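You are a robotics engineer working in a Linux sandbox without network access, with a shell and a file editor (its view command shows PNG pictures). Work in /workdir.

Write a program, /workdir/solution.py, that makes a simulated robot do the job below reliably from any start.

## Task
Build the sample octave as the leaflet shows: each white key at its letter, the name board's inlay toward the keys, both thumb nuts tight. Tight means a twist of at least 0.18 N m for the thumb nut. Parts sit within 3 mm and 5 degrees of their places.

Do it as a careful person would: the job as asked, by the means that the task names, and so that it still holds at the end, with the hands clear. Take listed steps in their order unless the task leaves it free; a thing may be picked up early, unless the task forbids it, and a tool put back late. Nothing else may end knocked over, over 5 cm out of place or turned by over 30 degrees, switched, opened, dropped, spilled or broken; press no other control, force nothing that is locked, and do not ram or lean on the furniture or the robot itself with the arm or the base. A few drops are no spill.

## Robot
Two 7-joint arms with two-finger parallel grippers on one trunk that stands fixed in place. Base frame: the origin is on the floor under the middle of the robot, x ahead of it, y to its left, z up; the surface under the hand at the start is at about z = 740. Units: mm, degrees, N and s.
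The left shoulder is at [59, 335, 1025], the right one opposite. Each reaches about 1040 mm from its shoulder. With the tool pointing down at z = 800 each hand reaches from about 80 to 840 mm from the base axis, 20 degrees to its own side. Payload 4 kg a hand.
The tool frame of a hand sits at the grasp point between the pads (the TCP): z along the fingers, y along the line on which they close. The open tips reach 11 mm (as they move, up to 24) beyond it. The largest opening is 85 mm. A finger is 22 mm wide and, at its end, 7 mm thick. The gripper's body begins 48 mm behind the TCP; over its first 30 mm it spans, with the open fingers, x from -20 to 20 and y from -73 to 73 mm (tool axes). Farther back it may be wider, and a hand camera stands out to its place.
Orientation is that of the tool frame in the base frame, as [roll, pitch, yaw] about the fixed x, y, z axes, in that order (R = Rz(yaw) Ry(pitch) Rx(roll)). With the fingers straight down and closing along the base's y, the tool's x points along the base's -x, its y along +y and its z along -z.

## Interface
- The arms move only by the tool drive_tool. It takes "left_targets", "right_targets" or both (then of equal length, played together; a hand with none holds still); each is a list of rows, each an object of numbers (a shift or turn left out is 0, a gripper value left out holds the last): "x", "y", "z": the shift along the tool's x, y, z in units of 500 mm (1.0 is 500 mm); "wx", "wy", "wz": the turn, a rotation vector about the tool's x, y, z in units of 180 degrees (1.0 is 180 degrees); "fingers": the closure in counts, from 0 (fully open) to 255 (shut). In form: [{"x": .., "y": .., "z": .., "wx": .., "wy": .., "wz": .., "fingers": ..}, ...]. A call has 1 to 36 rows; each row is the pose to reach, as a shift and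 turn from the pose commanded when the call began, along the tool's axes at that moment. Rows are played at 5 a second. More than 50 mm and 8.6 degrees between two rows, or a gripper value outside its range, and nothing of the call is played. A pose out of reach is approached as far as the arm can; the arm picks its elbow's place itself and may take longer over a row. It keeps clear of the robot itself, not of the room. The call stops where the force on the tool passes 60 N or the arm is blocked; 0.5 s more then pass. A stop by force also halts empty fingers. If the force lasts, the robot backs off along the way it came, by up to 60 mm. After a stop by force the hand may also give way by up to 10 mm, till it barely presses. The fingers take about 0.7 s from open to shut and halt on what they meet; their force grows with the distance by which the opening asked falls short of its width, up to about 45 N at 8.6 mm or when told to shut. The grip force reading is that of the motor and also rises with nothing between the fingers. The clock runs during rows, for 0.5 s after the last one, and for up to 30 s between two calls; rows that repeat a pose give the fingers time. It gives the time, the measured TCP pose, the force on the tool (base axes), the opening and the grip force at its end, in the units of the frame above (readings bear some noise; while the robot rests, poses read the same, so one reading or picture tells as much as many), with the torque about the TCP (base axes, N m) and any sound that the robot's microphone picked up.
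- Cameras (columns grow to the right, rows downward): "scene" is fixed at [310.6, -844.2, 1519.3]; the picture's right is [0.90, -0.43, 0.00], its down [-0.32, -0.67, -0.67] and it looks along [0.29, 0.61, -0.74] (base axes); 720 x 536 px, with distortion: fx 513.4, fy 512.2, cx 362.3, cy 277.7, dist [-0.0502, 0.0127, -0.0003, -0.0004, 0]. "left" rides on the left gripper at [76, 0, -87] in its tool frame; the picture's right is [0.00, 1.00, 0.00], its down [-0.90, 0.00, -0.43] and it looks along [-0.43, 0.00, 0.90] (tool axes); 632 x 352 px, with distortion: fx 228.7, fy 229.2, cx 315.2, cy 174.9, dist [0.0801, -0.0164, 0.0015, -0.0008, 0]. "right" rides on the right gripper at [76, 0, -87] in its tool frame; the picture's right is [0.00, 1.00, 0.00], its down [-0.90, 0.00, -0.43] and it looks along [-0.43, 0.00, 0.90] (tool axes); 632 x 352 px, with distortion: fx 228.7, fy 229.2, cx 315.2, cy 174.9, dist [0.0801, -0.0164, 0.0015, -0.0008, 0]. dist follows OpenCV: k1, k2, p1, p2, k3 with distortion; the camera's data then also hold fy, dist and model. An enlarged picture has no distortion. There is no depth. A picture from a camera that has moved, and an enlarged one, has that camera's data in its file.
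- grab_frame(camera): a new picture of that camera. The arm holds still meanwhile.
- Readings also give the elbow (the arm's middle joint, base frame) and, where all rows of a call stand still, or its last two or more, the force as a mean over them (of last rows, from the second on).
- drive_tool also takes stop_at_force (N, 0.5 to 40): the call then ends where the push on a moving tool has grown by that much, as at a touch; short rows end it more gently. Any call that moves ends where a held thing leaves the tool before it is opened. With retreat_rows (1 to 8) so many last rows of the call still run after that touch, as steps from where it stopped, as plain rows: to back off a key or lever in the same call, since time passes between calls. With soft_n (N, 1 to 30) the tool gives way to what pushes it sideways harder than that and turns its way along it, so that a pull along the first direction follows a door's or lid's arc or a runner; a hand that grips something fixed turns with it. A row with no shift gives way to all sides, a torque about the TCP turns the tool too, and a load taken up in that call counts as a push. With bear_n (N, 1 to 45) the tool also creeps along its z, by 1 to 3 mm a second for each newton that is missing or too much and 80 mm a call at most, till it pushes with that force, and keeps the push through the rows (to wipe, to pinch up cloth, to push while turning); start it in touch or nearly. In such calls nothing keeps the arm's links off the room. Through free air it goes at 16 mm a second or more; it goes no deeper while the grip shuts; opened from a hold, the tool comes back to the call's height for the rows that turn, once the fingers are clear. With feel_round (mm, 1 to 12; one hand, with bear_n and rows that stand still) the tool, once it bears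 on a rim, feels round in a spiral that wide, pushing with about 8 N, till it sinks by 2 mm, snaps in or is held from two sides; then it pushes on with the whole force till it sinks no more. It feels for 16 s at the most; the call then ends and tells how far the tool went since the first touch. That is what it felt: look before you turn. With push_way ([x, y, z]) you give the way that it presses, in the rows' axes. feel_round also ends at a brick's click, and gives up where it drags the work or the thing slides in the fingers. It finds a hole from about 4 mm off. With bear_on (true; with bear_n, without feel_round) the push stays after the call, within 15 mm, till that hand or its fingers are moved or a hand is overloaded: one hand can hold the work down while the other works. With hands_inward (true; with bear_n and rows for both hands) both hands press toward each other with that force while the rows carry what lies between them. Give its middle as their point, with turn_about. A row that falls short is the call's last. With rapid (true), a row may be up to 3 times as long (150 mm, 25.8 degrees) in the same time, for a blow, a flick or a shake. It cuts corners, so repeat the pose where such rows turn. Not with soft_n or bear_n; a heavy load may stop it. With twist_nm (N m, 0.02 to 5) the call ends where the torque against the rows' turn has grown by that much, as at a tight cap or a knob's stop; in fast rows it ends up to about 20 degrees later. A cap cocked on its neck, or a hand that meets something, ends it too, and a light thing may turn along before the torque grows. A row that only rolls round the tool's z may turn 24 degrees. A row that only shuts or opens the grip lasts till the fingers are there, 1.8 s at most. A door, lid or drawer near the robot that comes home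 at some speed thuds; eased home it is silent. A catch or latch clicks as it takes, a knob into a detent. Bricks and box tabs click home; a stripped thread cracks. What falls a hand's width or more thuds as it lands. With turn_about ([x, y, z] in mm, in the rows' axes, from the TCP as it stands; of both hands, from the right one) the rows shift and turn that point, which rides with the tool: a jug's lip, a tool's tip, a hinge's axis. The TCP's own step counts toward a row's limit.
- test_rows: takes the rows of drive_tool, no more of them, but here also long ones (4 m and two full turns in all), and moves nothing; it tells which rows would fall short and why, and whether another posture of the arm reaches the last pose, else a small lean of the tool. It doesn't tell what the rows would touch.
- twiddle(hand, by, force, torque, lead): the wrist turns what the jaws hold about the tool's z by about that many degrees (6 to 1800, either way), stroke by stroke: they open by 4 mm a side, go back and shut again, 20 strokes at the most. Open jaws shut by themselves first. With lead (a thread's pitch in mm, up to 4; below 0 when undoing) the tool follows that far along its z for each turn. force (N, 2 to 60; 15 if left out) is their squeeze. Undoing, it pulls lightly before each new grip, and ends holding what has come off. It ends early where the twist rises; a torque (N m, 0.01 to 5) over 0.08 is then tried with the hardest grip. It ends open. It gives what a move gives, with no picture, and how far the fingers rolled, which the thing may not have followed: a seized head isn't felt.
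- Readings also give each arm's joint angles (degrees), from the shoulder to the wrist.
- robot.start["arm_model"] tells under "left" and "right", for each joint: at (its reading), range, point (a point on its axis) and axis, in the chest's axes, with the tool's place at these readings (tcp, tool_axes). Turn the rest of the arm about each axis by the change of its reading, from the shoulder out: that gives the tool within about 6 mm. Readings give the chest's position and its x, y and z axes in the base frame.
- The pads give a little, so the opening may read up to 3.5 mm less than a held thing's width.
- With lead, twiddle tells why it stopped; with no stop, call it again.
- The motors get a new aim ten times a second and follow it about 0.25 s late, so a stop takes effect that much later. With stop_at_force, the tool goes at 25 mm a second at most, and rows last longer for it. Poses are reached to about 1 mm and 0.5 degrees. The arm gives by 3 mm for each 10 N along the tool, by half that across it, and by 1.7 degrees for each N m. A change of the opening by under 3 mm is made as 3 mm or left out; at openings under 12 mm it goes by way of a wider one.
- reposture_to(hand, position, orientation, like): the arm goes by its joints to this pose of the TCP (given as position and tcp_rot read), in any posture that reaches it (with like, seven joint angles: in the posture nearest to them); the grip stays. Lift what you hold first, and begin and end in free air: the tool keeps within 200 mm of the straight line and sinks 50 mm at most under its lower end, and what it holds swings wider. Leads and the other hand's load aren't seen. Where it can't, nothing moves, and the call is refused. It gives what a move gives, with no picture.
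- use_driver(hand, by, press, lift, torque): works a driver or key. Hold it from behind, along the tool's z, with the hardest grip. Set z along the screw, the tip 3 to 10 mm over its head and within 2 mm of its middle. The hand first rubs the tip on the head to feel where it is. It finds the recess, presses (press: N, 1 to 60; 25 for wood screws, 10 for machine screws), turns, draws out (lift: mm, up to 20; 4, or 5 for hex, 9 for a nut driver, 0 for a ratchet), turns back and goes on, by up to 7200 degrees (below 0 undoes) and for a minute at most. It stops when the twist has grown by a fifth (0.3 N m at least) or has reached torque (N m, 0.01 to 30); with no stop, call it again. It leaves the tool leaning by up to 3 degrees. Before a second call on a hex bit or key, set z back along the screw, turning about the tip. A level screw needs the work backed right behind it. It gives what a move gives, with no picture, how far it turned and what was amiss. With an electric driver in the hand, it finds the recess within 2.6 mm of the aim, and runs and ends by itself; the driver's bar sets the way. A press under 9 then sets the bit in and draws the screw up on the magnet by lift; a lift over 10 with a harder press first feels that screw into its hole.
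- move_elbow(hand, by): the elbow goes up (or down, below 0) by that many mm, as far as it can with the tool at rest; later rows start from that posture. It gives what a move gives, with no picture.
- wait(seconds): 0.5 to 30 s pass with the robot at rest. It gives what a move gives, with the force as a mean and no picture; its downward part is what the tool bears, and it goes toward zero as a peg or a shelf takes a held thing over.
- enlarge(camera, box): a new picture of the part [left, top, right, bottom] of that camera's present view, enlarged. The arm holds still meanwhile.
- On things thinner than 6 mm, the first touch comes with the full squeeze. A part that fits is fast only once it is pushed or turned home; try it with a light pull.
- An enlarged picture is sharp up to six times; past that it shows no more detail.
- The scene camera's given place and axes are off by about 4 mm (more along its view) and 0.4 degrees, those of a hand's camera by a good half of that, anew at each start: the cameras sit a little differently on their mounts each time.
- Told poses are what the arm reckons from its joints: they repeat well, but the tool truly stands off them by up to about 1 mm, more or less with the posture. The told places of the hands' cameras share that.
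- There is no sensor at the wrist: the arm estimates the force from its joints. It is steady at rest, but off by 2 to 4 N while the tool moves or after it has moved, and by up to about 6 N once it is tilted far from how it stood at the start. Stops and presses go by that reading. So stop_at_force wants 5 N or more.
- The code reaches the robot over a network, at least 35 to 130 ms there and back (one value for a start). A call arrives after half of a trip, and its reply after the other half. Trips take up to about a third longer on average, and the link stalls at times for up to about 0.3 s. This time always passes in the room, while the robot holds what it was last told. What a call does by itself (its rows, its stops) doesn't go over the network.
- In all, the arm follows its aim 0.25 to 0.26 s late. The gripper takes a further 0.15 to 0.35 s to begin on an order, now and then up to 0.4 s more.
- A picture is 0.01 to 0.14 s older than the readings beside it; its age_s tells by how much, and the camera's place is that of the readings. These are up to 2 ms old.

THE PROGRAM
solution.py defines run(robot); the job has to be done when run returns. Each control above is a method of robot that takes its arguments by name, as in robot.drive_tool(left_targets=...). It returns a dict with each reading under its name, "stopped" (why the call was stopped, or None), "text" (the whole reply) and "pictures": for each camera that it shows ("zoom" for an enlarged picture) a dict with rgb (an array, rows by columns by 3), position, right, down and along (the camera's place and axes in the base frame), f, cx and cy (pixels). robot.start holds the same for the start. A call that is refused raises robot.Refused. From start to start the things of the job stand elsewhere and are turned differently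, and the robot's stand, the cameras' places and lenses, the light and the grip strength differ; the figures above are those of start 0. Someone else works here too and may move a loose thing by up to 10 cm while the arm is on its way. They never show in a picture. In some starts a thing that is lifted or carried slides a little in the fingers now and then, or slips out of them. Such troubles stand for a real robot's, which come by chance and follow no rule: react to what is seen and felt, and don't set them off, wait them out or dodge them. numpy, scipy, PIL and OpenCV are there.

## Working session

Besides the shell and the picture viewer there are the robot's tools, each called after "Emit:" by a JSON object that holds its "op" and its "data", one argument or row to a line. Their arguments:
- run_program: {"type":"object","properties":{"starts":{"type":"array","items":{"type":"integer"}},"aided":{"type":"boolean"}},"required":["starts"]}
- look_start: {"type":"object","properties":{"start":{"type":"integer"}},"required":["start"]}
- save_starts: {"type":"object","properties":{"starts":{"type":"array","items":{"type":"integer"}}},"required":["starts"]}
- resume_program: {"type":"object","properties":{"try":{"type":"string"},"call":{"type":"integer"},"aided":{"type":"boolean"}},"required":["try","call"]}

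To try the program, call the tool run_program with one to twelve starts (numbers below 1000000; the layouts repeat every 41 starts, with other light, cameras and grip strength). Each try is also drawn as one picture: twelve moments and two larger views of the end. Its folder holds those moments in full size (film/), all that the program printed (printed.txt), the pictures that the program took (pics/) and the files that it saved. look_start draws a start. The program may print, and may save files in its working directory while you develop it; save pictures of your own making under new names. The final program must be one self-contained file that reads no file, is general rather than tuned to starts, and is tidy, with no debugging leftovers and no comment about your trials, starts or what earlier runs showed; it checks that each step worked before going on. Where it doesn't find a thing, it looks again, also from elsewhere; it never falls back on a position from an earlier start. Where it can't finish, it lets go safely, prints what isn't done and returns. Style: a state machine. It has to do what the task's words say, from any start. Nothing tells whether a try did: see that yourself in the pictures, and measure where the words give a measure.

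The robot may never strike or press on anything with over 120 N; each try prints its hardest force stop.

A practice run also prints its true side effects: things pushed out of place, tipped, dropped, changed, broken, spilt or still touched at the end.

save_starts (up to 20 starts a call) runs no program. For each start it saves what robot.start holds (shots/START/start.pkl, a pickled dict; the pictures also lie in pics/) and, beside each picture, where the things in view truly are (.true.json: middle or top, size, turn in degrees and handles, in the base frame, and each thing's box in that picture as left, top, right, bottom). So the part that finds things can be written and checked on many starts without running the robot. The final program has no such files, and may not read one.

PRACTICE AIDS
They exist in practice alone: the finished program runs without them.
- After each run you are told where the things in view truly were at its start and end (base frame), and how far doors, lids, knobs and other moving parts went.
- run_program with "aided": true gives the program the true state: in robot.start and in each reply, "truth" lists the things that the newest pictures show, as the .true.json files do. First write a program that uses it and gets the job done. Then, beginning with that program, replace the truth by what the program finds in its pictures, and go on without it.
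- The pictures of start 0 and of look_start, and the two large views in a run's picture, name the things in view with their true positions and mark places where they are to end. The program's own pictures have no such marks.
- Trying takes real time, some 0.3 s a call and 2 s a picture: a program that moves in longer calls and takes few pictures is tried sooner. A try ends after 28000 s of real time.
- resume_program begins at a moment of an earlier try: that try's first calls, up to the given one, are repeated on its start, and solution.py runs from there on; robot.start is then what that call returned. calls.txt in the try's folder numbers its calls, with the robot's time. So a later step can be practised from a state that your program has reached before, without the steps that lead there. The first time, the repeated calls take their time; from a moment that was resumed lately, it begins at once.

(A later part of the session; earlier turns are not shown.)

```bash
cd /workdir && cat src/a_head.py src/b_geometry.py src/c_parts.py
```

```text
"""Builds the sample octave: keys, stop rail, thumb nuts, key blocks, key slip and name board.

Every part is modelled by a few convex solids. The same models serve to find the parts in the
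pictures of the hand cameras, to fit their poses by their edges and to keep the hands clear of
them. A state machine takes the parts in the leaflet's order. Units are mm, degrees and N.
"""
import itertools
from collections import namedtuple
from enum import Enum, auto
from functools import lru_cache

import cv2
import numpy as np
from scipy.optimize import linear_sum_assignment
from scipy.spatial.transform import Rotation

TABLE = 740.0
HANDS = ("left", "right")
SIDE = {"left": 1, "right": -1}


# ---------------------------------------------------------------------------------- geometry

def pose(position=(0, 0, 0), turn=(0, 0, 0)):
    """The 4 x 4 pose with this position and this rotation vector."""
    matrix = np.eye(4)
    matrix[:3, :3] = Rotation.from_rotvec(turn, degrees=True).as_matrix()
    matrix[:3, 3] = position
    return matrix


def upright(x, y, z, yaw=0.0):
    return pose((x, y, z), (0, 0, yaw))


def inverse(matrix):
    return np.linalg.inv(matrix)


def moved(matrix, points):
    return np.asarray(points) @ matrix[:3, :3].T + matrix[:3, 3]


def raised(matrix, height):
    return pose((0, 0, height)) @ matrix


def turn_of(matrix):
    return Rotation.from_matrix(matrix[:3, :3]).as_rotvec(degrees=True)


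def yaw_of(matrix):
    return np.degrees(np.arctan2(matrix[1, 0], matrix[0, 0]))


def grounded(matrix):
    """The upright pose on the table under this one."""
    return upright(*matrix[:2, 3], TABLE, yaw_of(matrix))


def wrapped(angle):
    return (angle + 180) % 360 - 180


def unit(vectors):
    return vectors / (np.linalg.norm(vectors, axis=-1, keepdims=True) + 1e-12)


Solid = namedtuple("Solid", "lower upper paint")


def box(x0, x1, y0, y1, z0, z1, paint, z_far=None, taper=(0, 0)):
    """A box whose top may rise to z_far at x1, and be drawn in at the front and the sides."""
    z_far = z1 if z_far is None else z_far
    front, side = taper
    lower = [(x0, y0, z0), (x1, y0, z0), (x1, y1, z0), (x0, y1, z0)]
    upper = [(x0 + front, y0 + side, z1), (x1, y0 + side, z_far),
             (x1, y1 - side, z_far), (x0 + front, y1 - side, z1)]
    return Solid(np.array(lower, float), np.array(upper, float), paint)


def cylinder(x, y, radius, z0, z1, paint, sides=12):
    angles = np.arange(sides) * 2 * np.pi / sides
    ring = np.stack([x + radius * np.cos(angles), y + radius * np.sin(angles), 0 * angles], 1)
    return Solid(ring + (0, 0, z0), ring + (0, 0, z1), paint)


class Shape:
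    """A union of convex solids, with stations along its edges for matching in pictures."""

    FACES = 14

    def __init__(self, solids):
        self.solids = solids
        self.paints = np.array([PAINTS.index(solid.paint) for solid in solids])
        corners = [np.vstack([solid.lower, solid.upper]) for solid in solids]
        self.low = np.array([points.min(0) for points in corners])
        self.high = np.array([points.max(0) for points in corners])
        self.middle = (self.low.min(0) + self.high.max(0)) / 2
        self.size = self.high.max(0) - self.low.min(0)
        self.is_round = abs(self.size[0] - self.size[1]) < 1
        self.normals = np.zeros((len(solids), self.FACES, 3))
        self.offsets = np.ones((len(solids), self.FACES))
        stations = []
        for index, (lower, upper, paint) in enumerate(solids):
            after = np.roll(np.arange(len(lower)), -1)
            sides = unit(np.cross(lower[after] - lower, upper - lower))
            top = unit(np.cross(upper[1] - upper[0], upper[2] - upper[1]))
            bottom = -unit(np.cross(lower[1] - lower[0], lower[2] - lower[1]))
            normals = np.vstack([sides, top, bottom])
            self.normals[index, :len(normals)] = normals
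            self.offsets[index, :len(normals)] = (normals * np.vstack([lower, upper[0], lower[0]])).sum(1)
            if paint == "unknown":
                continue
            for this, other in enumerate(after):
                for start, end, face in ((lower[this], lower[other], bottom),
                                         (upper[this], upper[other], top),
                                         (lower[other], upper[other], sides[other])):
                    length = np.linalg.norm(end - start)
                    count = int(0.6 * length ** 0.7 + 0.4)
                    for share in (np.arange(count) + 0.7) / (count + 0.4):
                        stations.append([start + share * (end - start), (end - start) / length,
                                         sides[this], face])
        self.stations = np.array(stations).reshape(-1, 4, 3)

    def top(self, spot):
        """The height of the shape over a spot, or within a fingertip's breadth of it."""
        return self.high[((self.low[:, :2] < spot + 5) & (self.high[:, :2] > spot - 5)).all(1), 2].max(initial=0)

    def cast(self, origin, rays):
        """The distance to the first hit of each ray, and the paint and the normal there."""
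        distance = np.full(len(rays), np.inf)
        paint, normal = np.zeros(len(rays), int), np.zeros((len(rays), 3))
        middle = (self.low + self.high) / 2 - origin
        miss = (middle ** 2).sum(1) - (rays @ middle.T) ** 2
        ray, solid = np.nonzero(miss < ((self.high - self.low) ** 2).sum(1) / 4)
        slope = np.einsum("nfk,nk->nf", self.normals[solid], rays[ray]) + 1e-12
        crossing = (self.offsets - self.normals @ origin)[solid] / slope
        entries = np.where(slope < 0, crossing, -np.inf)
        face, entry = entries.argmax(1), entries.max(1)
        hit = np.flatnonzero((entry > 0) & (entry < np.where(slope > 0, crossing, np.inf).min(1)))
        hit = hit[np.argsort(-entry[hit])]
        distance[ray[hit]] = entry[hit]
        paint[ray[hit]] = self.paints[solid[hit]]
        normal[ray[hit]] = self.normals[solid[hit], face[hit]]
        return distance, paint, normal


class Body:
    """A shape at a pose."""

    def __init__(self, shape, where):
        self.shape, self.pose = shape, where

    def boxes(self):
        """A row for each solid: its middle, its half sizes and its three axes."""
        low, high = self.shape.low, self.shape.high
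        rows = np.empty((len(low), 5, 3))
        rows[:, 0] = moved(self.pose, (low + high) / 2)
        rows[:, 1] = (high - low) / 2
        rows[:, 2:] = self.pose[:3, :3].T
        return rows


def clearance(these, those, enough=12.0):
    """The least gap between two sets of boxes, by their separating axes."""
    spread = [np.einsum("na,nak->nk", rows[:, 1], abs(rows[:, 2:])) for rows in (these, those)]
    apart = abs(these[:, None, 0] - those[None, :, 0]) - spread[0][:, None] - spread[1][None]
    first, second = np.nonzero(apart.max(2) < enough)
    if not len(first):
        return enough
    a, b = these[first], those[second]
    crossed = np.cross(a[:, 2:, None], b[:, None, 2:]).reshape(-1, 9, 3)
    crossed[np.linalg.norm(crossed, axis=2) < 1e-3] = (0, 0, 1)
    axes = np.concatenate([a[:, 2:], b[:, 2:], unit(crossed)], 1)
    gaps = abs(np.einsum("nak,nk->na", axes, a[:, 0] - b[:, 0]))
    for rows in (a, b):
        gaps -= np.einsum("nab,nb->na", abs(axes @ rows[:, 2:].transpose(0, 2, 1)), rows[:, 1])
    return min(gaps.max(1).min(), enough)


# ------------------------------------------------------------------------------------- parts
# The frame's x runs from the key fronts to the back, its y to the left, its z up from the table.
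# A loose part's x runs along it, the jaws close along its y, and its z starts at its underside.

COLOURS = {
    "unknown": (0, 0, 0), "table": (85, 112, 92), "white": (239, 238, 226),
    "wood": (212, 193, 150), "black": (46, 46, 42), "red": (140, 40, 40),
    "brass": (205, 160, 50), "brown": (118, 83, 63), "felt": (40, 100, 72), "hole": (60, 42, 30),
    "rubber": (46, 46, 42),
}
PAINTS = list(COLOURS)
LETTERS = "CDEFGAB"
NATURAL_SLOTS = dict(zip(LETTERS, (0, 2, 4, 5, 7, 9, 11)))
SHARP_SLOTS = (1, 3, 6, 8, 10)
HEAD_PITCH = 23.5
DECK, KEY_SEAT, POST_TOP, STUD_TOP = 14.0, 34.0, 64.0, 87.0
RAIL_HEIGHT, STAND_FLOOR = 15.3, 8.0
SLIP_X, BLOCK_X, NATURAL_PIN, SHARP_PIN, POST_X, FLANK_Y = -7.6, 88.5, 180.0, 198.0, 271.8, 102.8


def slot_y(slot):
    """Five key tails share the width of C to E, seven that of F to B."""
    if slot < 5:
        return 3.5 * HEAD_PITCH - (slot + 0.5) * 3 * HEAD_PITCH / 5
    return 0.5 * HEAD_PITCH - (slot - 4.5) * 4 * HEAD_PITCH / 7


def head_y(letter):
    return (3 - LETTERS.index(letter)) * HEAD_PITCH


def head_offset(letter):
    return head_y(letter) - slot_y(NATURAL_SLOTS[letter])


def frame_shape():
    solids = [box(-19.6, 356.6, -124.3, 124.3, 2, DECK, "brown"),
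              box(8.3, 87.8, -82.7, 82.7, DECK, 19.7, "wood"),
              box(169.9, 207.8, -82.7, 82.7, DECK, 31.5, "wood"),
              box(301.3, 354.7, -87.8, 87.8, DECK, 30.7, "wood"),
              box(305.7, 329.5, -83.3, 83.3, 30.7, KEY_SEAT, "felt"),
              box(330.5, 354.7, -87.8, 87.8, 30.7, 30.9, "white")]
    pins = [(NATURAL_PIN, slot_y(slot), 24.2, head_y(letter), 9.5) for letter, slot in NATURAL_SLOTS.items()]
    pins += [(SHARP_PIN, slot_y(slot), 72.2, slot_y(slot), 6.4) for slot in SHARP_SLOTS]
    for x, y, front_x, front_y, radius in pins:
        solids += [cylinder(x, y, 5.4, 31.5, KEY_SEAT, "red"),
                   cylinder(x, y, 2, KEY_SEAT, 71.5, "unknown", 6),
                   cylinder(front_x, front_y, radius, 19.7, 23.8, "felt"),
                   cylinder(front_x, front_y, 2, 23.8, 44, "unknown", 6)]
    for side in (1, -1):
        solids += [cylinder(POST_X, side * FLANK_Y, 7.8, DECK, POST_TOP, "brass"),
                   cylinder(POST_X, side * FLANK_Y, 3, POST_TOP, STUD_TOP, "unknown", 6),
                   cylinder(42, side * FLANK_Y, 3.4, DECK, 28.7, "wood"),
                   cylinder(122, side * FLANK_Y, 3.4, DECK, 28.7, "wood"),
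                   cylinder(SLIP_X, side * 89.7, 2, DECK, 28.7, "unknown", 6)]
    return Shape(solids)


def key_stick(front, back):
    """The wooden part of a key, whose origin lies under the mortise for the balance pin."""
    return [box(front, back, -6.1, 6.1, 0, 24.2, "wood"),
            box(-14, 22, -6.1, 6.1, 24.2, 30.3, "wood"),
            box(-4.7, 4.7, -3.2, 3.2, 30.3, 30.4, "red")]


def natural_shape(head=0.0):
    """A white key whose head lies `head` to the left of its tail."""
    return Shape(key_stick(-129, 151.7) + [
        box(-176, -129, head - 11.2, head + 11.2, 0, 24.2, "wood"),
        box(-177.7, -129, head - 11.2, head + 11.2, 24.2, 25.7, "white"),
        box(-129, -28.1, -6.1, 6.1, 24.2, 25.7, "white")])


def sharp_shape():
    return Shape(key_stick(-47, 133.8) + [
        box(-144.1, -47, -6.1, 6.1, 0, 11.6, "wood"),
        box(-144.1, -47, -6.1, 6.1, 11.6, 24.2, "black"),
        box(-144.1, -48, -5.5, 5.5, 24.2, 37, "black", taper=(7.2, 0.9))])


def block_shape(inward):
    """A key block whose groove opens to the side `inward` of its y."""
    wall = sorted((-inward * 18.2, inward * 11.3))
    cheek = sorted((inward * 18.2, inward * 11.3))
    return Shape([box(-88.4, 15.5, -18.2, 18.2, 0, 50.3, "black", 67.1),
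                  box(15.5, 44, -18.2, 18.2, 0, 67.1, "black", 87.6),
                  box(44, 88.4, *wall, 0, 87.6, "black"),
                  box(44, 65, *cheek, 0, 87.6, "black"),
                  box(65, 75, *cheek, 0, 47, "black"),
                  box(75, 88.4, *cheek, 0, 87.6, "black")])


def rail_shape():
    return Shape([box(-117.7, 117.7, -9, 9, 0, RAIL_HEIGHT, "wood"), box(-84, 84, -8, 8, -0.1, 0, "red")]
                 + [cylinder(x, 0, 3.4, -0.1, RAIL_HEIGHT + 0.1, "hole") for x in (-FLANK_Y, FLANK_Y)])


def nut_shape():
    return Shape([cylinder(0, 0, 7, 0, 5, "brass"), cylinder(0, 0, 14, 5, 15, "brass"),
                  cylinder(0, 0, 3.1, -0.1, 15.1, "hole")])


def slip_shape():
    return Shape([box(-121.2, 121.2, -6.2, 6.2, 0, 34, "black")])


def board_shape():
    """The name board, with a strip of felt under it and its inlay on the side of its y."""
    diamond = np.array([(15, 3.8, 25), (0, 3.8, 17.5), (-15, 3.8, 25), (0, 3.8, 32.5)])
    return Shape([box(-90.5, 90.5, -3.8, 3.8, 2.5, 44, "brown"), box(-82, 82, -3.4, 3.4, 0, 2.5, "red"),
                  Solid(diamond, diamond + (0, 0.1, 0), "brass")])


def stand_shape():
    return Shape([box(-40, 40, 5, 18, 0, 19.2, "wood"), box(-40, 40, -18, -5, 0, 19.2, "wood"),
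                  box(-40, 40, -5, 5, 0, STAND_FLOOR, "wood")])


def placed(shape, where):
    """The solids of a shape that stands at `where`."""
    return [Solid(moved(where, lower), moved(where, upper), paint) for lower, upper, paint in shape.solids]


def lowest(shape, where):
    return min(np.vstack([lower, upper])[:, 2].min() for lower, upper, _ in placed(shape, where))


def fingertip(opening):
    """How far the fingertips reach beyond the TCP at this opening."""
    return float(np.interp(opening, (0, 25, 45, 65, 85), (24.5, 23.5, 21.2, 17.2, 11)))


@lru_cache(maxsize=None)
def hand_shape(opening):
    """The gripper, its camera and the wrist in the tool frame, at an opening in whole mm."""
    tip, half = fingertip(opening), opening / 2
    solids = [box(-38, 38, -38, 38, -310, -78, "unknown"),
              box(-21, 21, -45, 45, -80, -48, "unknown"),
              box(-52, -30, -25, 25, -117, -77, "unknown"),
              box(30, 97, -21, 21, -125, -72, "unknown"),
              box(-46, 85, -46, 46, -175, -125, "unknown")]
    pad = ((11, 36), (-11, 36), (-11, 3.6), (-8.5, 0), (8.5, 0), (11, 3.6))
    links = ((8, 38, 10, 6.5, 13), (35, 50, 14, 0, 32), (50, 63, 20, 0, 41))
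    for side in (1, -1):
        faces = sorted((side * half, side * (half + 6.5)))
        solids.append(Solid(*(np.array([(x, y, tip - back) for x, back in pad]) for y in faces), "rubber"))
        for near, far, width, inner, outer in links:
            span = sorted((side * (half + inner), side * min(half + outer, 74)))
            solids.append(box(-width, width, *span, tip - far, tip - near, "unknown"))
        span = sorted((side * 30, side * min(55 + half / 2, 74)))
        solids.append(box(-20, 20, *span, -95, tip - 63, "unknown"))
    return Shape(solids)


# spots: where to grip along the part. levels: the heights that the fingertips may reach down to,
# each with the most tilt at which the pads still hold it. Both come in the order of preference.
# give: how far keys may yield to a finger.
Kind = namedtuple("Kind", "name width spots levels give")
NATURAL = Kind("white key", 12.2, (-42, -65, -90, 40, 75), ((4.7, 56), (12.7, 24), (17.2, 8)), 0)
SHARP = Kind("sharp", 11, (-62, -85, -28, 40, 75), ((26, 0), (17.2, 16), (4.7, 56)), 0)
RAIL = Kind("stop rail", 18, (25, -25, 50, -50), ((2.8, 56),), 0)
NUT = Kind("thumb nut", 27, (0,), ((3.3, 56),), 0)
BLOCK = Kind("key block", 36.6, (22, 2, -18), ((41, 56), (51, 24)), 0)
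SLIP = Kind("key slip", 12.6, (30, -30, 55, -55), ((26, 16), (12, 56)), 10)
BOARD = Kind("name board", 7.6, (15, -15, 40, -40), ((22, 56),), 0)
FRAME = Kind("frame", 38, (0, 40, -40), ((18.5, 56),), 0)


# The turns that a fall may leave a part in, each with the width and the spots of a grip on it.
# Long parts roll about their length; the nut turns about its y.
FALLS = {NATURAL: dict.fromkeys((90, -90), (25, (-42, 40, -65, 75))),
         SHARP: dict.fromkeys((90, -90), (24.2, (-28, 40, 75))),
         RAIL: {90: (17, RAIL.spots), 180: (18, RAIL.spots)},
         NUT: {90: (27, (2.5,)), 180: (27, (2.2, -2.2))},
         BLOCK: dict.fromkeys((90, -90), (62, (-22,))),
         SLIP: {90: (34, SLIP.spots)},
         BOARD: {90: (44, (*BOARD.spots, 65, -65)), 180: (7.6, BOARD.spots)}}

# own: the pose of the upright part's axes in those of the lie.
Lie = namedtuple("Lie", "turn kind shape own")


@lru_cache(maxsize=None)
def lies(kind, shape):
    """The ways that a part may lie, by their turns; each is like a part of another kind that stands upright."""
    found = {0: Lie(0, kind, shape, np.eye(4))}
    for turn, (width, spots) in FALLS.get(kind, {}).items():
        own = pose(turn=(0, turn, 0) if kind is NUT else (turn, 0, 0)) @ pose((0, 0, -width / 2))
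        own = raised(own, -lowest(shape, own))
        fallen = Kind(f"fallen {kind.name}", width, spots, ((1, 56), (5, 24)), 0)
        found[turn] = Lie(turn, fallen, Shape(placed(shape, own)), own)
    return found


class Part(Body):
    """A part of the kit, with the poses in the frame's axes that are right for it."""

    def __init__(self, name, kind, shape, seats):
        super().__init__(shape, None)
        self.name, self.seats, self.lies = name, seats, lies(kind, shape)
        self.turn, self.kind, self.shape, self.own = self.lies[0]
        self.is_nut = kind is NUT
        self.propped = False
        self.last = None
        self.tries = 0

    def lay(self, turn):
        self.turn, self.kind, self.shape, self.own = self.lies[turn]

    def lay_as(self, where):
        """Takes the lie that is nearest to this pose of the upright part; it may rest on other things."""
        spins = range(0, 360, 10 if self.is_nut else 360 if -90 in self.lies else 180)
        options = [(lie.turn, where @ upright(0, 0, 0, spin) @ inverse(lie.own))
                   for lie in self.lies.values() for spin in spins]
        turn, self.pose = max(options, key=lambda option: option[1][2, 2])
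        self.lay(turn)
        corners = np.vstack([self.shape.low, self.shape.high])
        self.propped = abs(moved(self.pose - grounded(self.pose), corners)).max() > 3
        if not self.propped:
            self.pose = grounded(self.pose)

    def better_lie(self):
        """The lie of a fallen part that is a quarter turn nearer to upright."""
        return self.lies[self.turn - 90 * np.sign(self.turn)]


def kit():
    """The parts in the order of the leaflet."""

    def naturals(letters):
        return [Part(f"key {letter}", NATURAL, natural_shape(head_offset(letter)),
                     [upright(NATURAL_PIN, slot_y(NATURAL_SLOTS[letter]), KEY_SEAT)]) for letter in letters]

    def sharps(slots):
        return [Part(f"sharp {SHARP_SLOTS.index(slot) + 1}", SHARP, sharp,
                     [upright(SHARP_PIN, slot_y(slot), KEY_SEAT)]) for slot in slots]

    sharp, nut = sharp_shape(), nut_shape()
    return [*naturals("CDE"), *sharps(SHARP_SLOTS[:2]), *naturals("FGAB"), *sharps(SHARP_SLOTS[2:]),
            Part("stop rail", RAIL, rail_shape(), [upright(POST_X, 0, POST_TOP, yaw) for yaw in (90, -90)]),
            *(Part(f"{hand} thumb nut", NUT, nut,
                   [upright(POST_X, SIDE[hand] * FLANK_Y, POST_TOP + RAIL_HEIGHT, yaw) for yaw in range(0, 360, 45)])
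              for hand in HANDS),
            *(Part(f"{name} key block", BLOCK, block_shape(-side), [upright(BLOCK_X, side * FLANK_Y, DECK)])
              for name, side in (("bass", 1), ("treble", -1))),
            Part("key slip", SLIP, slip_shape(), [upright(SLIP_X, 0, DECK, yaw) for yaw in (90, -90)]),
            Part("name board", BOARD, board_shape(), [upright(BLOCK_X + 70, 0, DECK + 48, 90)])]
```

```bash
cd /workdir && cat src/e_chart.py src/e_strays.py
```

```text
# ----------------------------------------------------------------------------------- finding

ON_TABLE = (5, 5, 0.01, 0.001, 0.001, 2)
LEAST_RATING = 0.24
LEAFLET_LEAN = 20


def tint(colours):
    """Colours as two hues and a brightness, on scales that suit the changes of the light."""
    red, green, blue = np.moveaxis(np.log(np.asarray(colours, np.float32) + 12), -1, 0)
    return np.stack([(red - green) / 0.085, (blue - green) / 0.13, (red + green + blue) / 0.8], -1)


def paint_shares(view):
    """For each paint, how likely each pixel is to show it, from 0 to 255."""
    samples = [(paint, COLOURS[paint]) for paint in ("table", "white", "wood", "black", "brass", "brown", "felt")]
    samples += [("table", (60, 80, 65)), ("black", (18, 20, 18)), ("black", (24, 37, 30)),
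                ("black", (40, 38, 26)), ("black", (85, 85, 88)), ("black", (140, 140, 148)),
                ("brass", (255, 240, 120)), ("brass", (150, 105, 25)), ("brown", (65, 42, 32)),
                ("hole", (85, 76, 50)), ("red", (190, 45, 55))]
    tints = tint(view.image / view.camera.gain)
    likely = {}
    for paint, colour in samples:
        likely[paint] = np.maximum(likely.get(paint, 0), np.exp(-0.5 * ((tints - tint(colour)) ** 2).sum(-1)))
    total = sum(likely.values()) + 0.01
    return {paint: np.uint8(255 * value / total) for paint, value in likely.items()}


def colour_gain(views):
    """The cast of a camera, from the green of the table in its views."""
    pixels = np.vstack([view.image[::4, ::4].reshape(-1, 3) for view in views])
    green = pixels[(pixels[:, 1] > 1.08 * pixels[:, [0, 2]].max(1)) & (pixels[:, 1] > 40)]
    return np.median(green, 0) / COLOURS["table"] if len(green) > 500 else np.ones(3)


@lru_cache(maxsize=None)
def stencil(shape):
    """Points on either side of a shape and points on its top, each as (paint, height, offset)."""
    offsets = np.random.default_rng(0).uniform(-shape.size / 2 - 8, shape.size / 2 + 8, (4000, 3))
    spots = (shape.middle + offsets) * (1, 1, 0)
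    eye = np.array([0, 0, 1e5])
    distance, paint, _ = shape.cast(eye, unit(spots - eye))
    outside = np.maximum(shape.low[:, :2] - spots[:, None, :2], spots[:, None, :2] - shape.high[:, :2]).max(2)
    beside, rim = abs(outside.min(1) - 5.5) < 2.5, 24 * (shape.high[outside.argmin(1), 2] // 24)
    groups = [[("table", rim[k], offsets[k, :2]) for k in np.flatnonzero(beside & half)[:100]]
              for half in (offsets[:, 1] > 0, offsets[:, 1] < 0)]
    for index in np.unique(paint[paint > 0]):
        on = np.flatnonzero(paint == index)
        if len(on) > 0.06 * np.count_nonzero(paint):
            groups.append([(PAINTS[index], 8 * round((eye[2] - distance[k]) / 8), offsets[k, :2]) for k in on[:200]])
    return groups


class Chart:
    """The table seen from above, pieced together from views, in square cells."""

    CELL = 2.0
    CORNER = np.array([0.0, -1100.0])
    SIZE = (650, 1100)

    def __init__(self, views):
        self.views, self.shares, self.weights, self.layers = views, [], [], {}
        for view in views:
            rows, columns = view.image.shape[:2]
            pixels = np.stack(np.meshgrid(np.arange(2, columns, 4.0), np.arange(2, rows, 4.0)), -1)
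            rays = view.rays(pixels.reshape(-1, 2))
            weight = np.maximum(-rays[:, 2], 0) ** 10 * (view.cast([], rays)[1] > 0)
            self.weights.append(cv2.erode(np.float32(weight).reshape(pixels.shape[:2]), np.ones((5, 5))))
            self.shares.append(paint_shares(view))
        self.taken = np.zeros(self.SIZE, np.uint8)

    @classmethod
    def cells(cls, points):
        return np.clip(np.rint((points - cls.CORNER) / cls.CELL).astype(int), 0, np.array(cls.SIZE) - 1)

    def layer(self, paint, height):
        """How surely each cell shows that paint at that height; the table counts if any view shows it."""
        if (paint, height) not in self.layers:
            best, total, weights = np.zeros((3, *self.SIZE), np.float32)
            plane = np.array([[0, self.CELL, self.CORNER[0]], [self.CELL, 0, self.CORNER[1]],
                              [0, 0, TABLE + height], [0, 0, 1]])
            for view, shares, weight in zip(self.views, self.shares, self.weights):
                lens = np.array([[view.focal, 0, view.centre[0]], [0, view.focal, view.centre[1]], [0, 0, 1]])
                shown, weight = (cv2.warpPerspective(image, lens @ inverse(view.pose)[:3] @ plane, self.SIZE[::-1],
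                                                     flags=cv2.INTER_LINEAR | cv2.WARP_INVERSE_MAP)
                                 for image in (shares[paint], cv2.resize(weight, view.image.shape[1::-1])))
                np.maximum(best, shown * (weight > 1e-4), out=best)
                total += shown * weight
                weights += weight
            self.layers[paint, height] = (best if paint == "table" else total / (weights + 1e-6)) / 255
        return self.layers[paint, height]

    def take(self, body):
        """Marks the cells under a known body, so that nothing else is found there."""
        for solid in body.shape.solids:
            corners = self.cells(moved(body.pose, np.vstack([solid.lower, solid.upper]))[:, :2])
            cv2.fillConvexPoly(self.taken, cv2.convexHull(np.int32(corners[:, ::-1])), 1)

    def scores(self, shape, spots, yaw, count):
        """How well the shape, turned by yaw, fits with its middle at each spot, by `count` points a group."""
        axes, start = upright(0, 0, 0, yaw)[:2, :2], self.cells(spots) @ (self.SIZE[1], 1)
        bare, free, means = self.layer("table", 0).ravel(), 1 - self.taken.ravel(), []
        for group in stencil(shape):
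            total = 0
            for paint, height, point in group[:count]:
                cell = start + np.rint(axes @ point / self.CELL).astype(int) @ (self.SIZE[1], 1)
                value = self.layer(paint, height).take(cell, mode="clip")
                vacant, table = free.take(cell, mode="clip"), bare.take(cell, mode="clip")
                if paint == "table":
                    value = np.maximum(np.maximum(0.85 * value, table), 0.6 * (1 - vacant))
                else:
                    value = (0.2 + 0.8 * value) * (1 - table) * vacant
                total = total + value
            means.append(total / len(group[:count]))
        means = [np.sqrt(means[0] * means[1]), *means[2:]]
        return np.prod(means, 0) ** (1 / len(means))

    def candidates(self, shape, count):
        """The best few places for an upright shape, as (score, pose), no two on the same spot."""
        size = shape.size
        stride = int(np.clip(size[1] / 12, 2, 4))
        paint, height, _ = min((point for group in stencil(shape)[2:] for point in group),
                               key=lambda point: np.linalg.norm(point[2]))
        likely = cv2.dilate(self.layer(paint, height), np.ones((2 * stride - 1,) * 2)) * (1 - self.taken)
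        spots = np.argwhere(likely[::stride, ::stride] > 0.25) * stride * self.CELL + self.CORNER
        if not len(spots):
            return []
        step = 360 if shape.is_round else 360 / max(round(size[0] / 2), 36)
        yaws = np.arange(0, 360, step)
        rough = np.array([self.scores(shape, spots, yaw, 16) for yaw in yaws])
        best, found = rough.max(0), []
        while len(found) < count and best.max() > 0.2:
            spot, yaw = spots[best.argmax()], yaws[rough[:, best.argmax()].argmax()]
            axes = upright(0, 0, 0, yaw)[:2, :2]
            around = np.mgrid[-size[0] / 8 - 2:size[0] / 8 + 3:2, -4:5:2].reshape(2, -1).T @ axes.T + spot
            turns = yaw + np.array([0, -0.5, 0.5, -1, 1]) * min(step, 4)
            fine = np.array([self.scores(shape, around, turn, 200) for turn in turns])
            turn, place = np.unravel_index(fine.argmax(), fine.shape)
            cell = self.cells(around[place]) * self.CELL + self.CORNER
            found.append((float(fine.max()), upright(*cell, TABLE, turns[turn]) @ pose(-shape.middle * (1, 1, 0))))
            best[(abs((spots - spot) @ axes) < size[:2] / 2 + (0, 6)).all(1)] = 0
        return sorted(found, key=lambda item: -item[0])

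    def rate(self, shape, count, scene, earlier, either_way):
        """Bodies of this shape on the table, each with a rating of how well it shows.

        The `earlier` places of such bodies are tried as well as those that the chart suggests.
        """
        again = [(self.scores(shape, moved(place, shape.middle)[None, :2], yaw_of(place), 200)[0], place)
                 for place in earlier]
        for score, place in self.candidates(shape, count + 3) + again:
            trials = [Body(shape, place @ upright(0, 0, 0, yaw)) for yaw in (0, 180)[:1 + either_way]]
            shown = [settle(body, self.views, scene, 12) for body in trials]
            if max(shown) < 0.6 and score > 0.45:
                shown = [settle(body, self.views, scene, 40) for body in trials]
            yield score * max(shown), trials[int(np.argmax(shown))]

    def find(self, shape, count, scene, earlier=(), either_way=False, fallen=()):
        """Up to `count` bodies of this shape or of one of its `fallen` shapes, the best shown first."""
        rated = list(self.rate(shape, count, scene, earlier, either_way))
        for other in fallen:
            rated += self.rate(other, 0, scene, (), True)
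        found = []
        for rating, body in sorted(rated, key=lambda item: -item[0]):
            if rating > LEAST_RATING and len(found) < count and all(
                    clearance(body.boxes(), other.boxes()) > -3 for other in found):
                found.append(body)
                self.take(body)
        return found

    def room(self):
        """The cells of the table that bear nothing but known bodies and lie well off its edges."""
        known = cv2.dilate(self.taken, np.ones((13, 13), np.uint8))
        clear = cv2.medianBlur(np.uint8(self.layer("table", 0) > 0.5) | known, 5)
        return cv2.erode(clear, np.ones((13, 13), np.uint8))

    def leaflets(self):
        """A tall box for each large white sheet that stands on the table."""
        white = (self.layer("white", 0) > 0.3) & (self.layer("table", 0) < 0.5)
        white = cv2.morphologyEx(np.uint8(white) & (1 - self.taken), cv2.MORPH_CLOSE, np.ones((5, 5)))
        count, labels = cv2.connectedComponents(cv2.morphologyEx(white, cv2.MORPH_OPEN, np.ones((7, 7))))
        found = []
        for cells in (np.argwhere(labels == label) for label in range(1, count)):
            if len(cells) > 1500:
                (x, y), size, yaw = cv2.minAreaRect(np.float32(cells * self.CELL + self.CORNER))
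                length, width = np.maximum(np.array(size) / 2 - LEAFLET_LEAN, 1)
                found.append(Body(Shape([box(-length, length, -width, width, 0, 300, "unknown")]),
                                  upright(x, y, TABLE, yaw)))
        return found


def settle(body, views, scene, extent):
    """Fits a body that stands on the table within `extent` of its pose; returns how well it shows."""
    sweep(body, views, scene, {0: (extent, 2), 1: (min(extent, 6), 2), 5: (2, 1) if extent < 20 else (9, 1.5)})
    return fit([body], views, scene, ON_TABLE)


ROUND_BACK = [(2, 4), (-0.8, 4.1), (-3, 2.8), (-3.8, 0), (-3, -2.8), (-0.8, -4.1), (2, -4)]
STROKES = {
    "A": [[(-3.8, -4.6), (0, 4.3), (3.8, -4.6)], [(-2.5, -1.9), (2.5, -1.9)]],
    "B": [[(-3.4, 0.2), (1.5, 0.2), (3.3, 2.2), (1.8, 4.2), (-3.4, 4.2), (-3.4, -4.2), (2, -4.2),
           (3.7, -2), (1.5, 0.2)]],
    "C": [[(3.6, 2.4), *ROUND_BACK, (3.6, -2.4)]],
    "D": [[(-3.4, 4.2), (1, 4.1), (3.1, 2.5), (3.7, 0), (3.1, -2.5), (1, -4.1), (-3.4, -4.2), (-3.4, 4.2)]],
    "E": [[(3.8, 4.5), (-3.3, 4.5), (-3.3, -4.5), (3.8, -4.5)], [(-3.3, 0), (3.4, 0)]],
    "F": [[(3.8, 5), (-3.2, 5), (-3.2, -5.4)], [(-3.2, -0.3), (3.6, -0.3)]],
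    "G": [[(3.4, 2.6), *ROUND_BACK, (3.7, -2.8), (3.7, -0.4), (0.6, -0.4)]],
}


def patches(body, views, middle, half_length, half_width):
    """The colours of a level patch on a body, four samples a mm, from the two best views."""
    x, y = np.meshgrid(np.arange(half_length, -half_length, -0.25),
                       np.arange(half_width, -half_width, -0.25), indexing="ij")
    points, centre = moved(body.pose, np.dstack([x, y, 0 * x]) + middle), moved(body.pose, middle)
    clear = [view for view in views if view.shows(view.project(centre), 12)
             and view.cast([], unit(centre - view.pose[:3, 3])[None])[1][0] > 0]
    clear.sort(key=lambda view: np.linalg.norm(view.pose[:2, 3] - centre[:2]))
    return [view.colours(view.project(points)) for view in clear[:2]]


def groove_side(block, views):
    """Above 0 if the block's groove opens to its y: there its top is broken, opposite it is smooth."""
    votes = 0.0
    for patch in patches(block, views, (70, 0, 87.6), 12, 16):
        level = np.log(patch.mean(2) + 20)
        steps = abs(level[6:] - level[:-6])
        votes += np.log((steps[:, :20].mean() + 0.01) / (steps[:, -20:].mean() + 0.01))
    return votes


def felt_side(body, views):
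    """Above 0 if a part that lies on its side has its strip of red felt on the side of its y."""
    votes = 0.0
    for patch in patches(body, views, (0, 0, body.shape.size[2] / 2), 70, body.shape.size[1] / 2 + 6):
        redness = np.median(np.log((patch[..., 0] + 10) / (patch[..., 1] + 10)), 0)
        votes += redness[:48].max() - redness[-48:].max()
    return votes


def inlay_side(board, views, scene):
    """Above 0 if the inlay is on the side of the board's y: there it outshines the wood beside it."""
    votes = 0.0
    for view in views:
        slant = unit(moved(inverse(board.pose), view.pose[:3, 3]))[1]
        pixels = view.project(moved(board.pose, [(x, 3.8 * np.sign(slant), 25) for x in (-24, 0, 24)]))
        if view.shows(pixels).all() and np.isin(view.cast(scene, view.rays(pixels))[1], (BROWN, BRASS)).all():
            left, middle, right = np.log(view.colours(pixels[None])[0, :, 1] + 10)
            votes += slant * np.clip((middle - max(left, right)) / 0.2 - 1, -1, 1)
    return votes


def letter_scores(key, views):
    """How much the letter on a white key, and the side that its head stands out to, suit each name."""
    letters, heads = patches(key, views, (57, 0, 24.2), 11, 6), patches(key, views, (-152, 0, 25.7), 15, 22)
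    scores = np.zeros(len(LETTERS))
    for index, letter in enumerate(LETTERS):
        glyph = np.ones((56, 38), np.float32)
        cv2.polylines(glyph, [np.int32(np.array(line) * (4, -4) + (19, 28)) for line in STROKES[letter]], False, 0, 6)
        glyph = cv2.GaussianBlur(glyph, (0, 0), 2.5)
        scores[index] += max((cv2.matchTemplate(patch.mean(2), glyph, cv2.TM_CCOEFF_NORMED).max()
                              for patch in letters), default=0)
        head = abs(np.arange(22, -22, -0.25) - head_offset(letter)) < 11.2
        scores[index] += max((np.corrcoef(patch.mean((0, 2)), head)[0, 1] for patch in heads), default=0)
    return scores


# ------------------------------------------------------------------------------------ strays
# A part that has fallen onto other things may lie at any height and angle.

STRAY_SCATTER, STRAY_HEIGHT, STRAY_GUESSES, LEAST_STRAY_SCORE = 75.0, 115.0, 60000, 0.25
# The rounds of the search: blur in pixels, tries from each pose, poses kept, points tested.
STRAY_ROUNDS = ((7, 1, 800, 24), (7, 25, 300, 30), (4, 50, 150, 45), (3, 80, 80, 60),
                (2, 120, 40, 80), (1, 200, 6, 120))


@lru_cache(maxsize=None)
def probes(shape):
    """Stations along the bare edges of a shape, and points on its faces with their normals and paints."""
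    random, stations, faces = np.random.default_rng(0), shape.stations, []
    for this, other in ((2, 3), (3, 2)):
        outside = stations[:, 0] + 0.5 * stations[:, this] - 0.2 * stations[:, other]
        height = (np.einsum("sfk,nk->nsf", shape.normals, outside) - shape.offsets).max(2)
        stations = stations[height.min(1) > 0]
    for direction in np.vstack([np.eye(3), -np.eye(3)]):
        eye, count = shape.middle + 1e5 * direction, int(shape.size.prod() / abs(shape.size @ direction))
        rays = unit(shape.middle + random.uniform(-0.5, 0.5, (count, 3)) * shape.size - eye)
        distance, paint, normal = shape.cast(eye, rays)
        faces.append(np.c_[eye + rays * np.minimum(distance, 1e6)[:, None], normal, paint][paint > 0])
    return np.float32(random.permutation(stations)), np.float32(random.permutation(np.vstack(faces)))


class Traces:
    """What the known bodies don't account for in a view: the edges, and the pixels of another paint."""

    def __init__(self, view, scene, table):
        self.view, (rows, columns) = view, view.image.shape[:2]
        pixels = np.stack(np.meshgrid(np.arange(0.5, columns, 2), np.arange(0.5, rows, 2)), -1)
        rays = view.rays(pixels.reshape(-1, 2))
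        distance, paint, colour = view.cast(scene, rays)
        cells = Chart.cells(view.pose[:2, 3] + rays[:, :2] * distance[:, None])
        paint[(paint == PAINTS.index("table")) & (table[cells[:, 0], cells[:, 1]] == 0)] = 0

        def image(values, way=cv2.INTER_NEAREST):
            return cv2.resize(np.float32(values).reshape(*pixels.shape[:2], -1), (columns, rows), interpolation=way)

        self.depth, paint = image(distance * (rays @ view.pose[:3, 2])), np.int32(image(paint))[..., None]
        drawn = cv2.GaussianBlur(image(colour, cv2.INTER_LINEAR), (0, 0), 1.5)
        seen, known = edge_field(view.image)[0], cv2.GaussianBlur(edge_field(drawn)[0], (0, 0), 1.5)
        novel = np.clip(1 - 4 * (unit(seen) * known).sum(2), 0, 1) * np.linalg.norm(seen, axis=2)
        shares = paint_shares(view)
        shares["wood"] = shares["hole"] = shares["wood"] + shares["hole"]
        shares = np.dstack([shares.get(name, 0 * shares["wood"]) for name in PAINTS]) / np.float32(255)
        gains = shares - np.take_along_axis(shares, paint, 2)
        self.sharp = self.maps = np.dstack([seen * novel[..., None], gains]) * (paint > 0)

    def blur(self, blur):
        self.maps = cv2.GaussianBlur(self.sharp, (0, 0), blur)
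        self.maps[..., :2] *= np.hypot(1, blur / 1.2)

    def look_up(self, local, points):
        """For points of a body at many poses in the camera's axes: their lines of sight, their
        places in the maps, whether they are in the picture, and whether nothing known hides them."""
        x, y, z = (local[:, :3, :3] @ points.T + local[:, :3, 3:]).transpose(1, 0, 2)
        sight = np.array([x / z, y / z])
        column, row = np.int32(self.view.focal * sight + np.float32(self.view.centre + 0.5)[:, None, None])
        inside = (row >= 0) & (row < self.depth.shape[0]) & (column >= 0) & (column < self.depth.shape[1])
        pixel = (row * self.depth.shape[1] + column) * inside
        return sight, pixel * self.maps.shape[2], inside, z < self.depth.take(pixel) + 4

    def support(self, poses, stations, faces):
        """For many poses of a body: what its edges and its faces account for, and how much of them is in view."""
        local = np.float32(inverse(self.view.pose) @ poses)
        eye = -np.einsum("pki,pk->pi", local[:, :3, :3], local[:, :3, 3])

        def facing(points, normals):
            return (eye @ normals.T - (normals * points).sum(1)) / np.linalg.norm(eye, axis=1, keepdims=True)

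        sight, place, inside, bare = self.look_up(local, stations[:, 0])
        one, other = (facing(stations[:, 0], stations[:, side]) > 0 for side in (2, 3))
        edge = inside & ((one != other) | (one & ((stations[:, 2] * stations[:, 3]).sum(1) < 0.7)))
        tangent = (local[:, :3, :3] @ stations[:, 1].T).transpose(1, 0, 2)
        right, down = tangent[:2] - sight * tangent[2]
        along = self.maps.take(place) * (down ** 2 - right ** 2) - 2 * self.maps.take(place + 1) * right * down
        edges = np.clip(along / (right ** 2 + down ** 2 + 1e-9), 0, 0.8) * edge * bare
        _, place, inside, bare = self.look_up(local, faces[:, :3])
        area = np.maximum(facing(faces[:, :3], faces[:, 3:6]), 0) * inside
        gains = self.maps.take(place + 2 + np.int32(faces[:, 6])) * area * bare
        return np.array([[edges.sum(1), gains.sum(1) / 2], [edge.sum(1), area.sum(1)]])


class Search:
    """Looks for a shape in any pose, round the place where it was last known to be."""

    def __init__(self, shape, last, views, scene, table):
        self.shape, self.last, self.scene = shape, last, scene
        spot = moved(last, shape.middle)
        near = [view for view in views if view.shows(view.project(spot), -90)]
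        self.views = sorted(near, key=lambda view: np.linalg.norm(view.pose[:3, 3] - spot))[:10]
        self.traces = [Traces(view, scene, table) for view in self.views]
        self.random = np.random.default_rng(0)

    def scores(self, poses, points=120):
        stations, faces = (some[:points] for some in probes(self.shape))
        sums = (sum(traces.support(some, stations, faces) for traces in self.traces)
                for some in np.array_split(poses, 1 + len(poses) // 2000))
        return np.concatenate([(shown / (in_view + 0.3 * points)).sum(0) for shown, in_view in sums])

    def guesses(self, count):
        """Random poses, most of them turned about as the part was."""
        yaw, roll = self.random.uniform(-180, 180, (2, count)) * (self.random.random((2, count)) < 0.4)
        angles = np.c_[self.random.normal(yaw_of(self.last) + yaw, 12), self.random.normal(0, 6, count), roll]
        spots = self.random.normal(moved(self.last, self.shape.middle)[:2], STRAY_SCATTER, (count, 2))
        poses = np.tile(np.eye(4), (count, 1, 1))
        poses[:, :3, :3] = Rotation.from_euler("ZYX", angles, degrees=True).as_matrix()
        poses[:, :3, 3] = np.c_[spots, TABLE + self.random.uniform(5, STRAY_HEIGHT, count)]
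        return poses @ pose(-self.shape.middle)

    def changes(self, count, reach):
        """Random motions that shift the shape's edges by about `reach`; some also roll it over or round."""
        size, middle = self.shape.size, self.shape.middle
        pace = np.r_[size[0] / 30, 1, 1, [np.degrees(2 / np.hypot(*np.delete(size, axis))) for axis in range(3)]]
        steps = self.random.normal(0, reach * pace, (count, 6)) * self.random.uniform(0.1, 1.2, (count, 1))
        rolls = np.outer(self.random.choice([0] * 12 + [90, 180, -90], count), np.eye(6)[3])
        swings = np.outer(self.random.choice([0] * 6 + [180], count), np.eye(6)[5])
        return motions(steps, middle) @ motions(rolls, middle) @ motions(swings, middle)

    def best(self):
        """The score and the pose that suit the traces best; one that floats or cuts into things scores less."""
        poses = self.guesses(STRAY_GUESSES)
        for blur, tries, kept, points in STRAY_ROUNDS:
            for traces in self.traces:
                traces.blur(blur)
            changes = self.changes(len(poses) * tries, blur)
            changes[::tries] = np.eye(4)
            poses = np.repeat(poses, tries, 0) @ changes
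            scores = self.scores(poses, points)
            best = scores.reshape(-1, tries).argmax(1) + np.arange(0, len(poses), tries)
            poses = poses[best[np.argsort(-scores[best])[:kept]]]
        obstacles, rated = np.vstack([other.boxes() for other in self.scene]), []
        over = motions(np.array([(0, 0, 0, 180, 0, 0)]), self.shape.middle)
        for body in (Body(self.shape, where) for where in (*poses, *poses @ over)):
            fit([body], self.views, self.scene, (5, 5, 5, 10, 3, 3), pivot=self.shape.middle)
            gap = min(clearance(body.boxes(), obstacles), lowest(self.shape, body.pose) - TABLE)
            rated.append((self.scores(body.pose[None])[0] - np.interp(abs(gap), (2, 5, 25), (0, 0.1, 0.25)), body.pose))
        return max(rated, key=lambda item: item[0])
```

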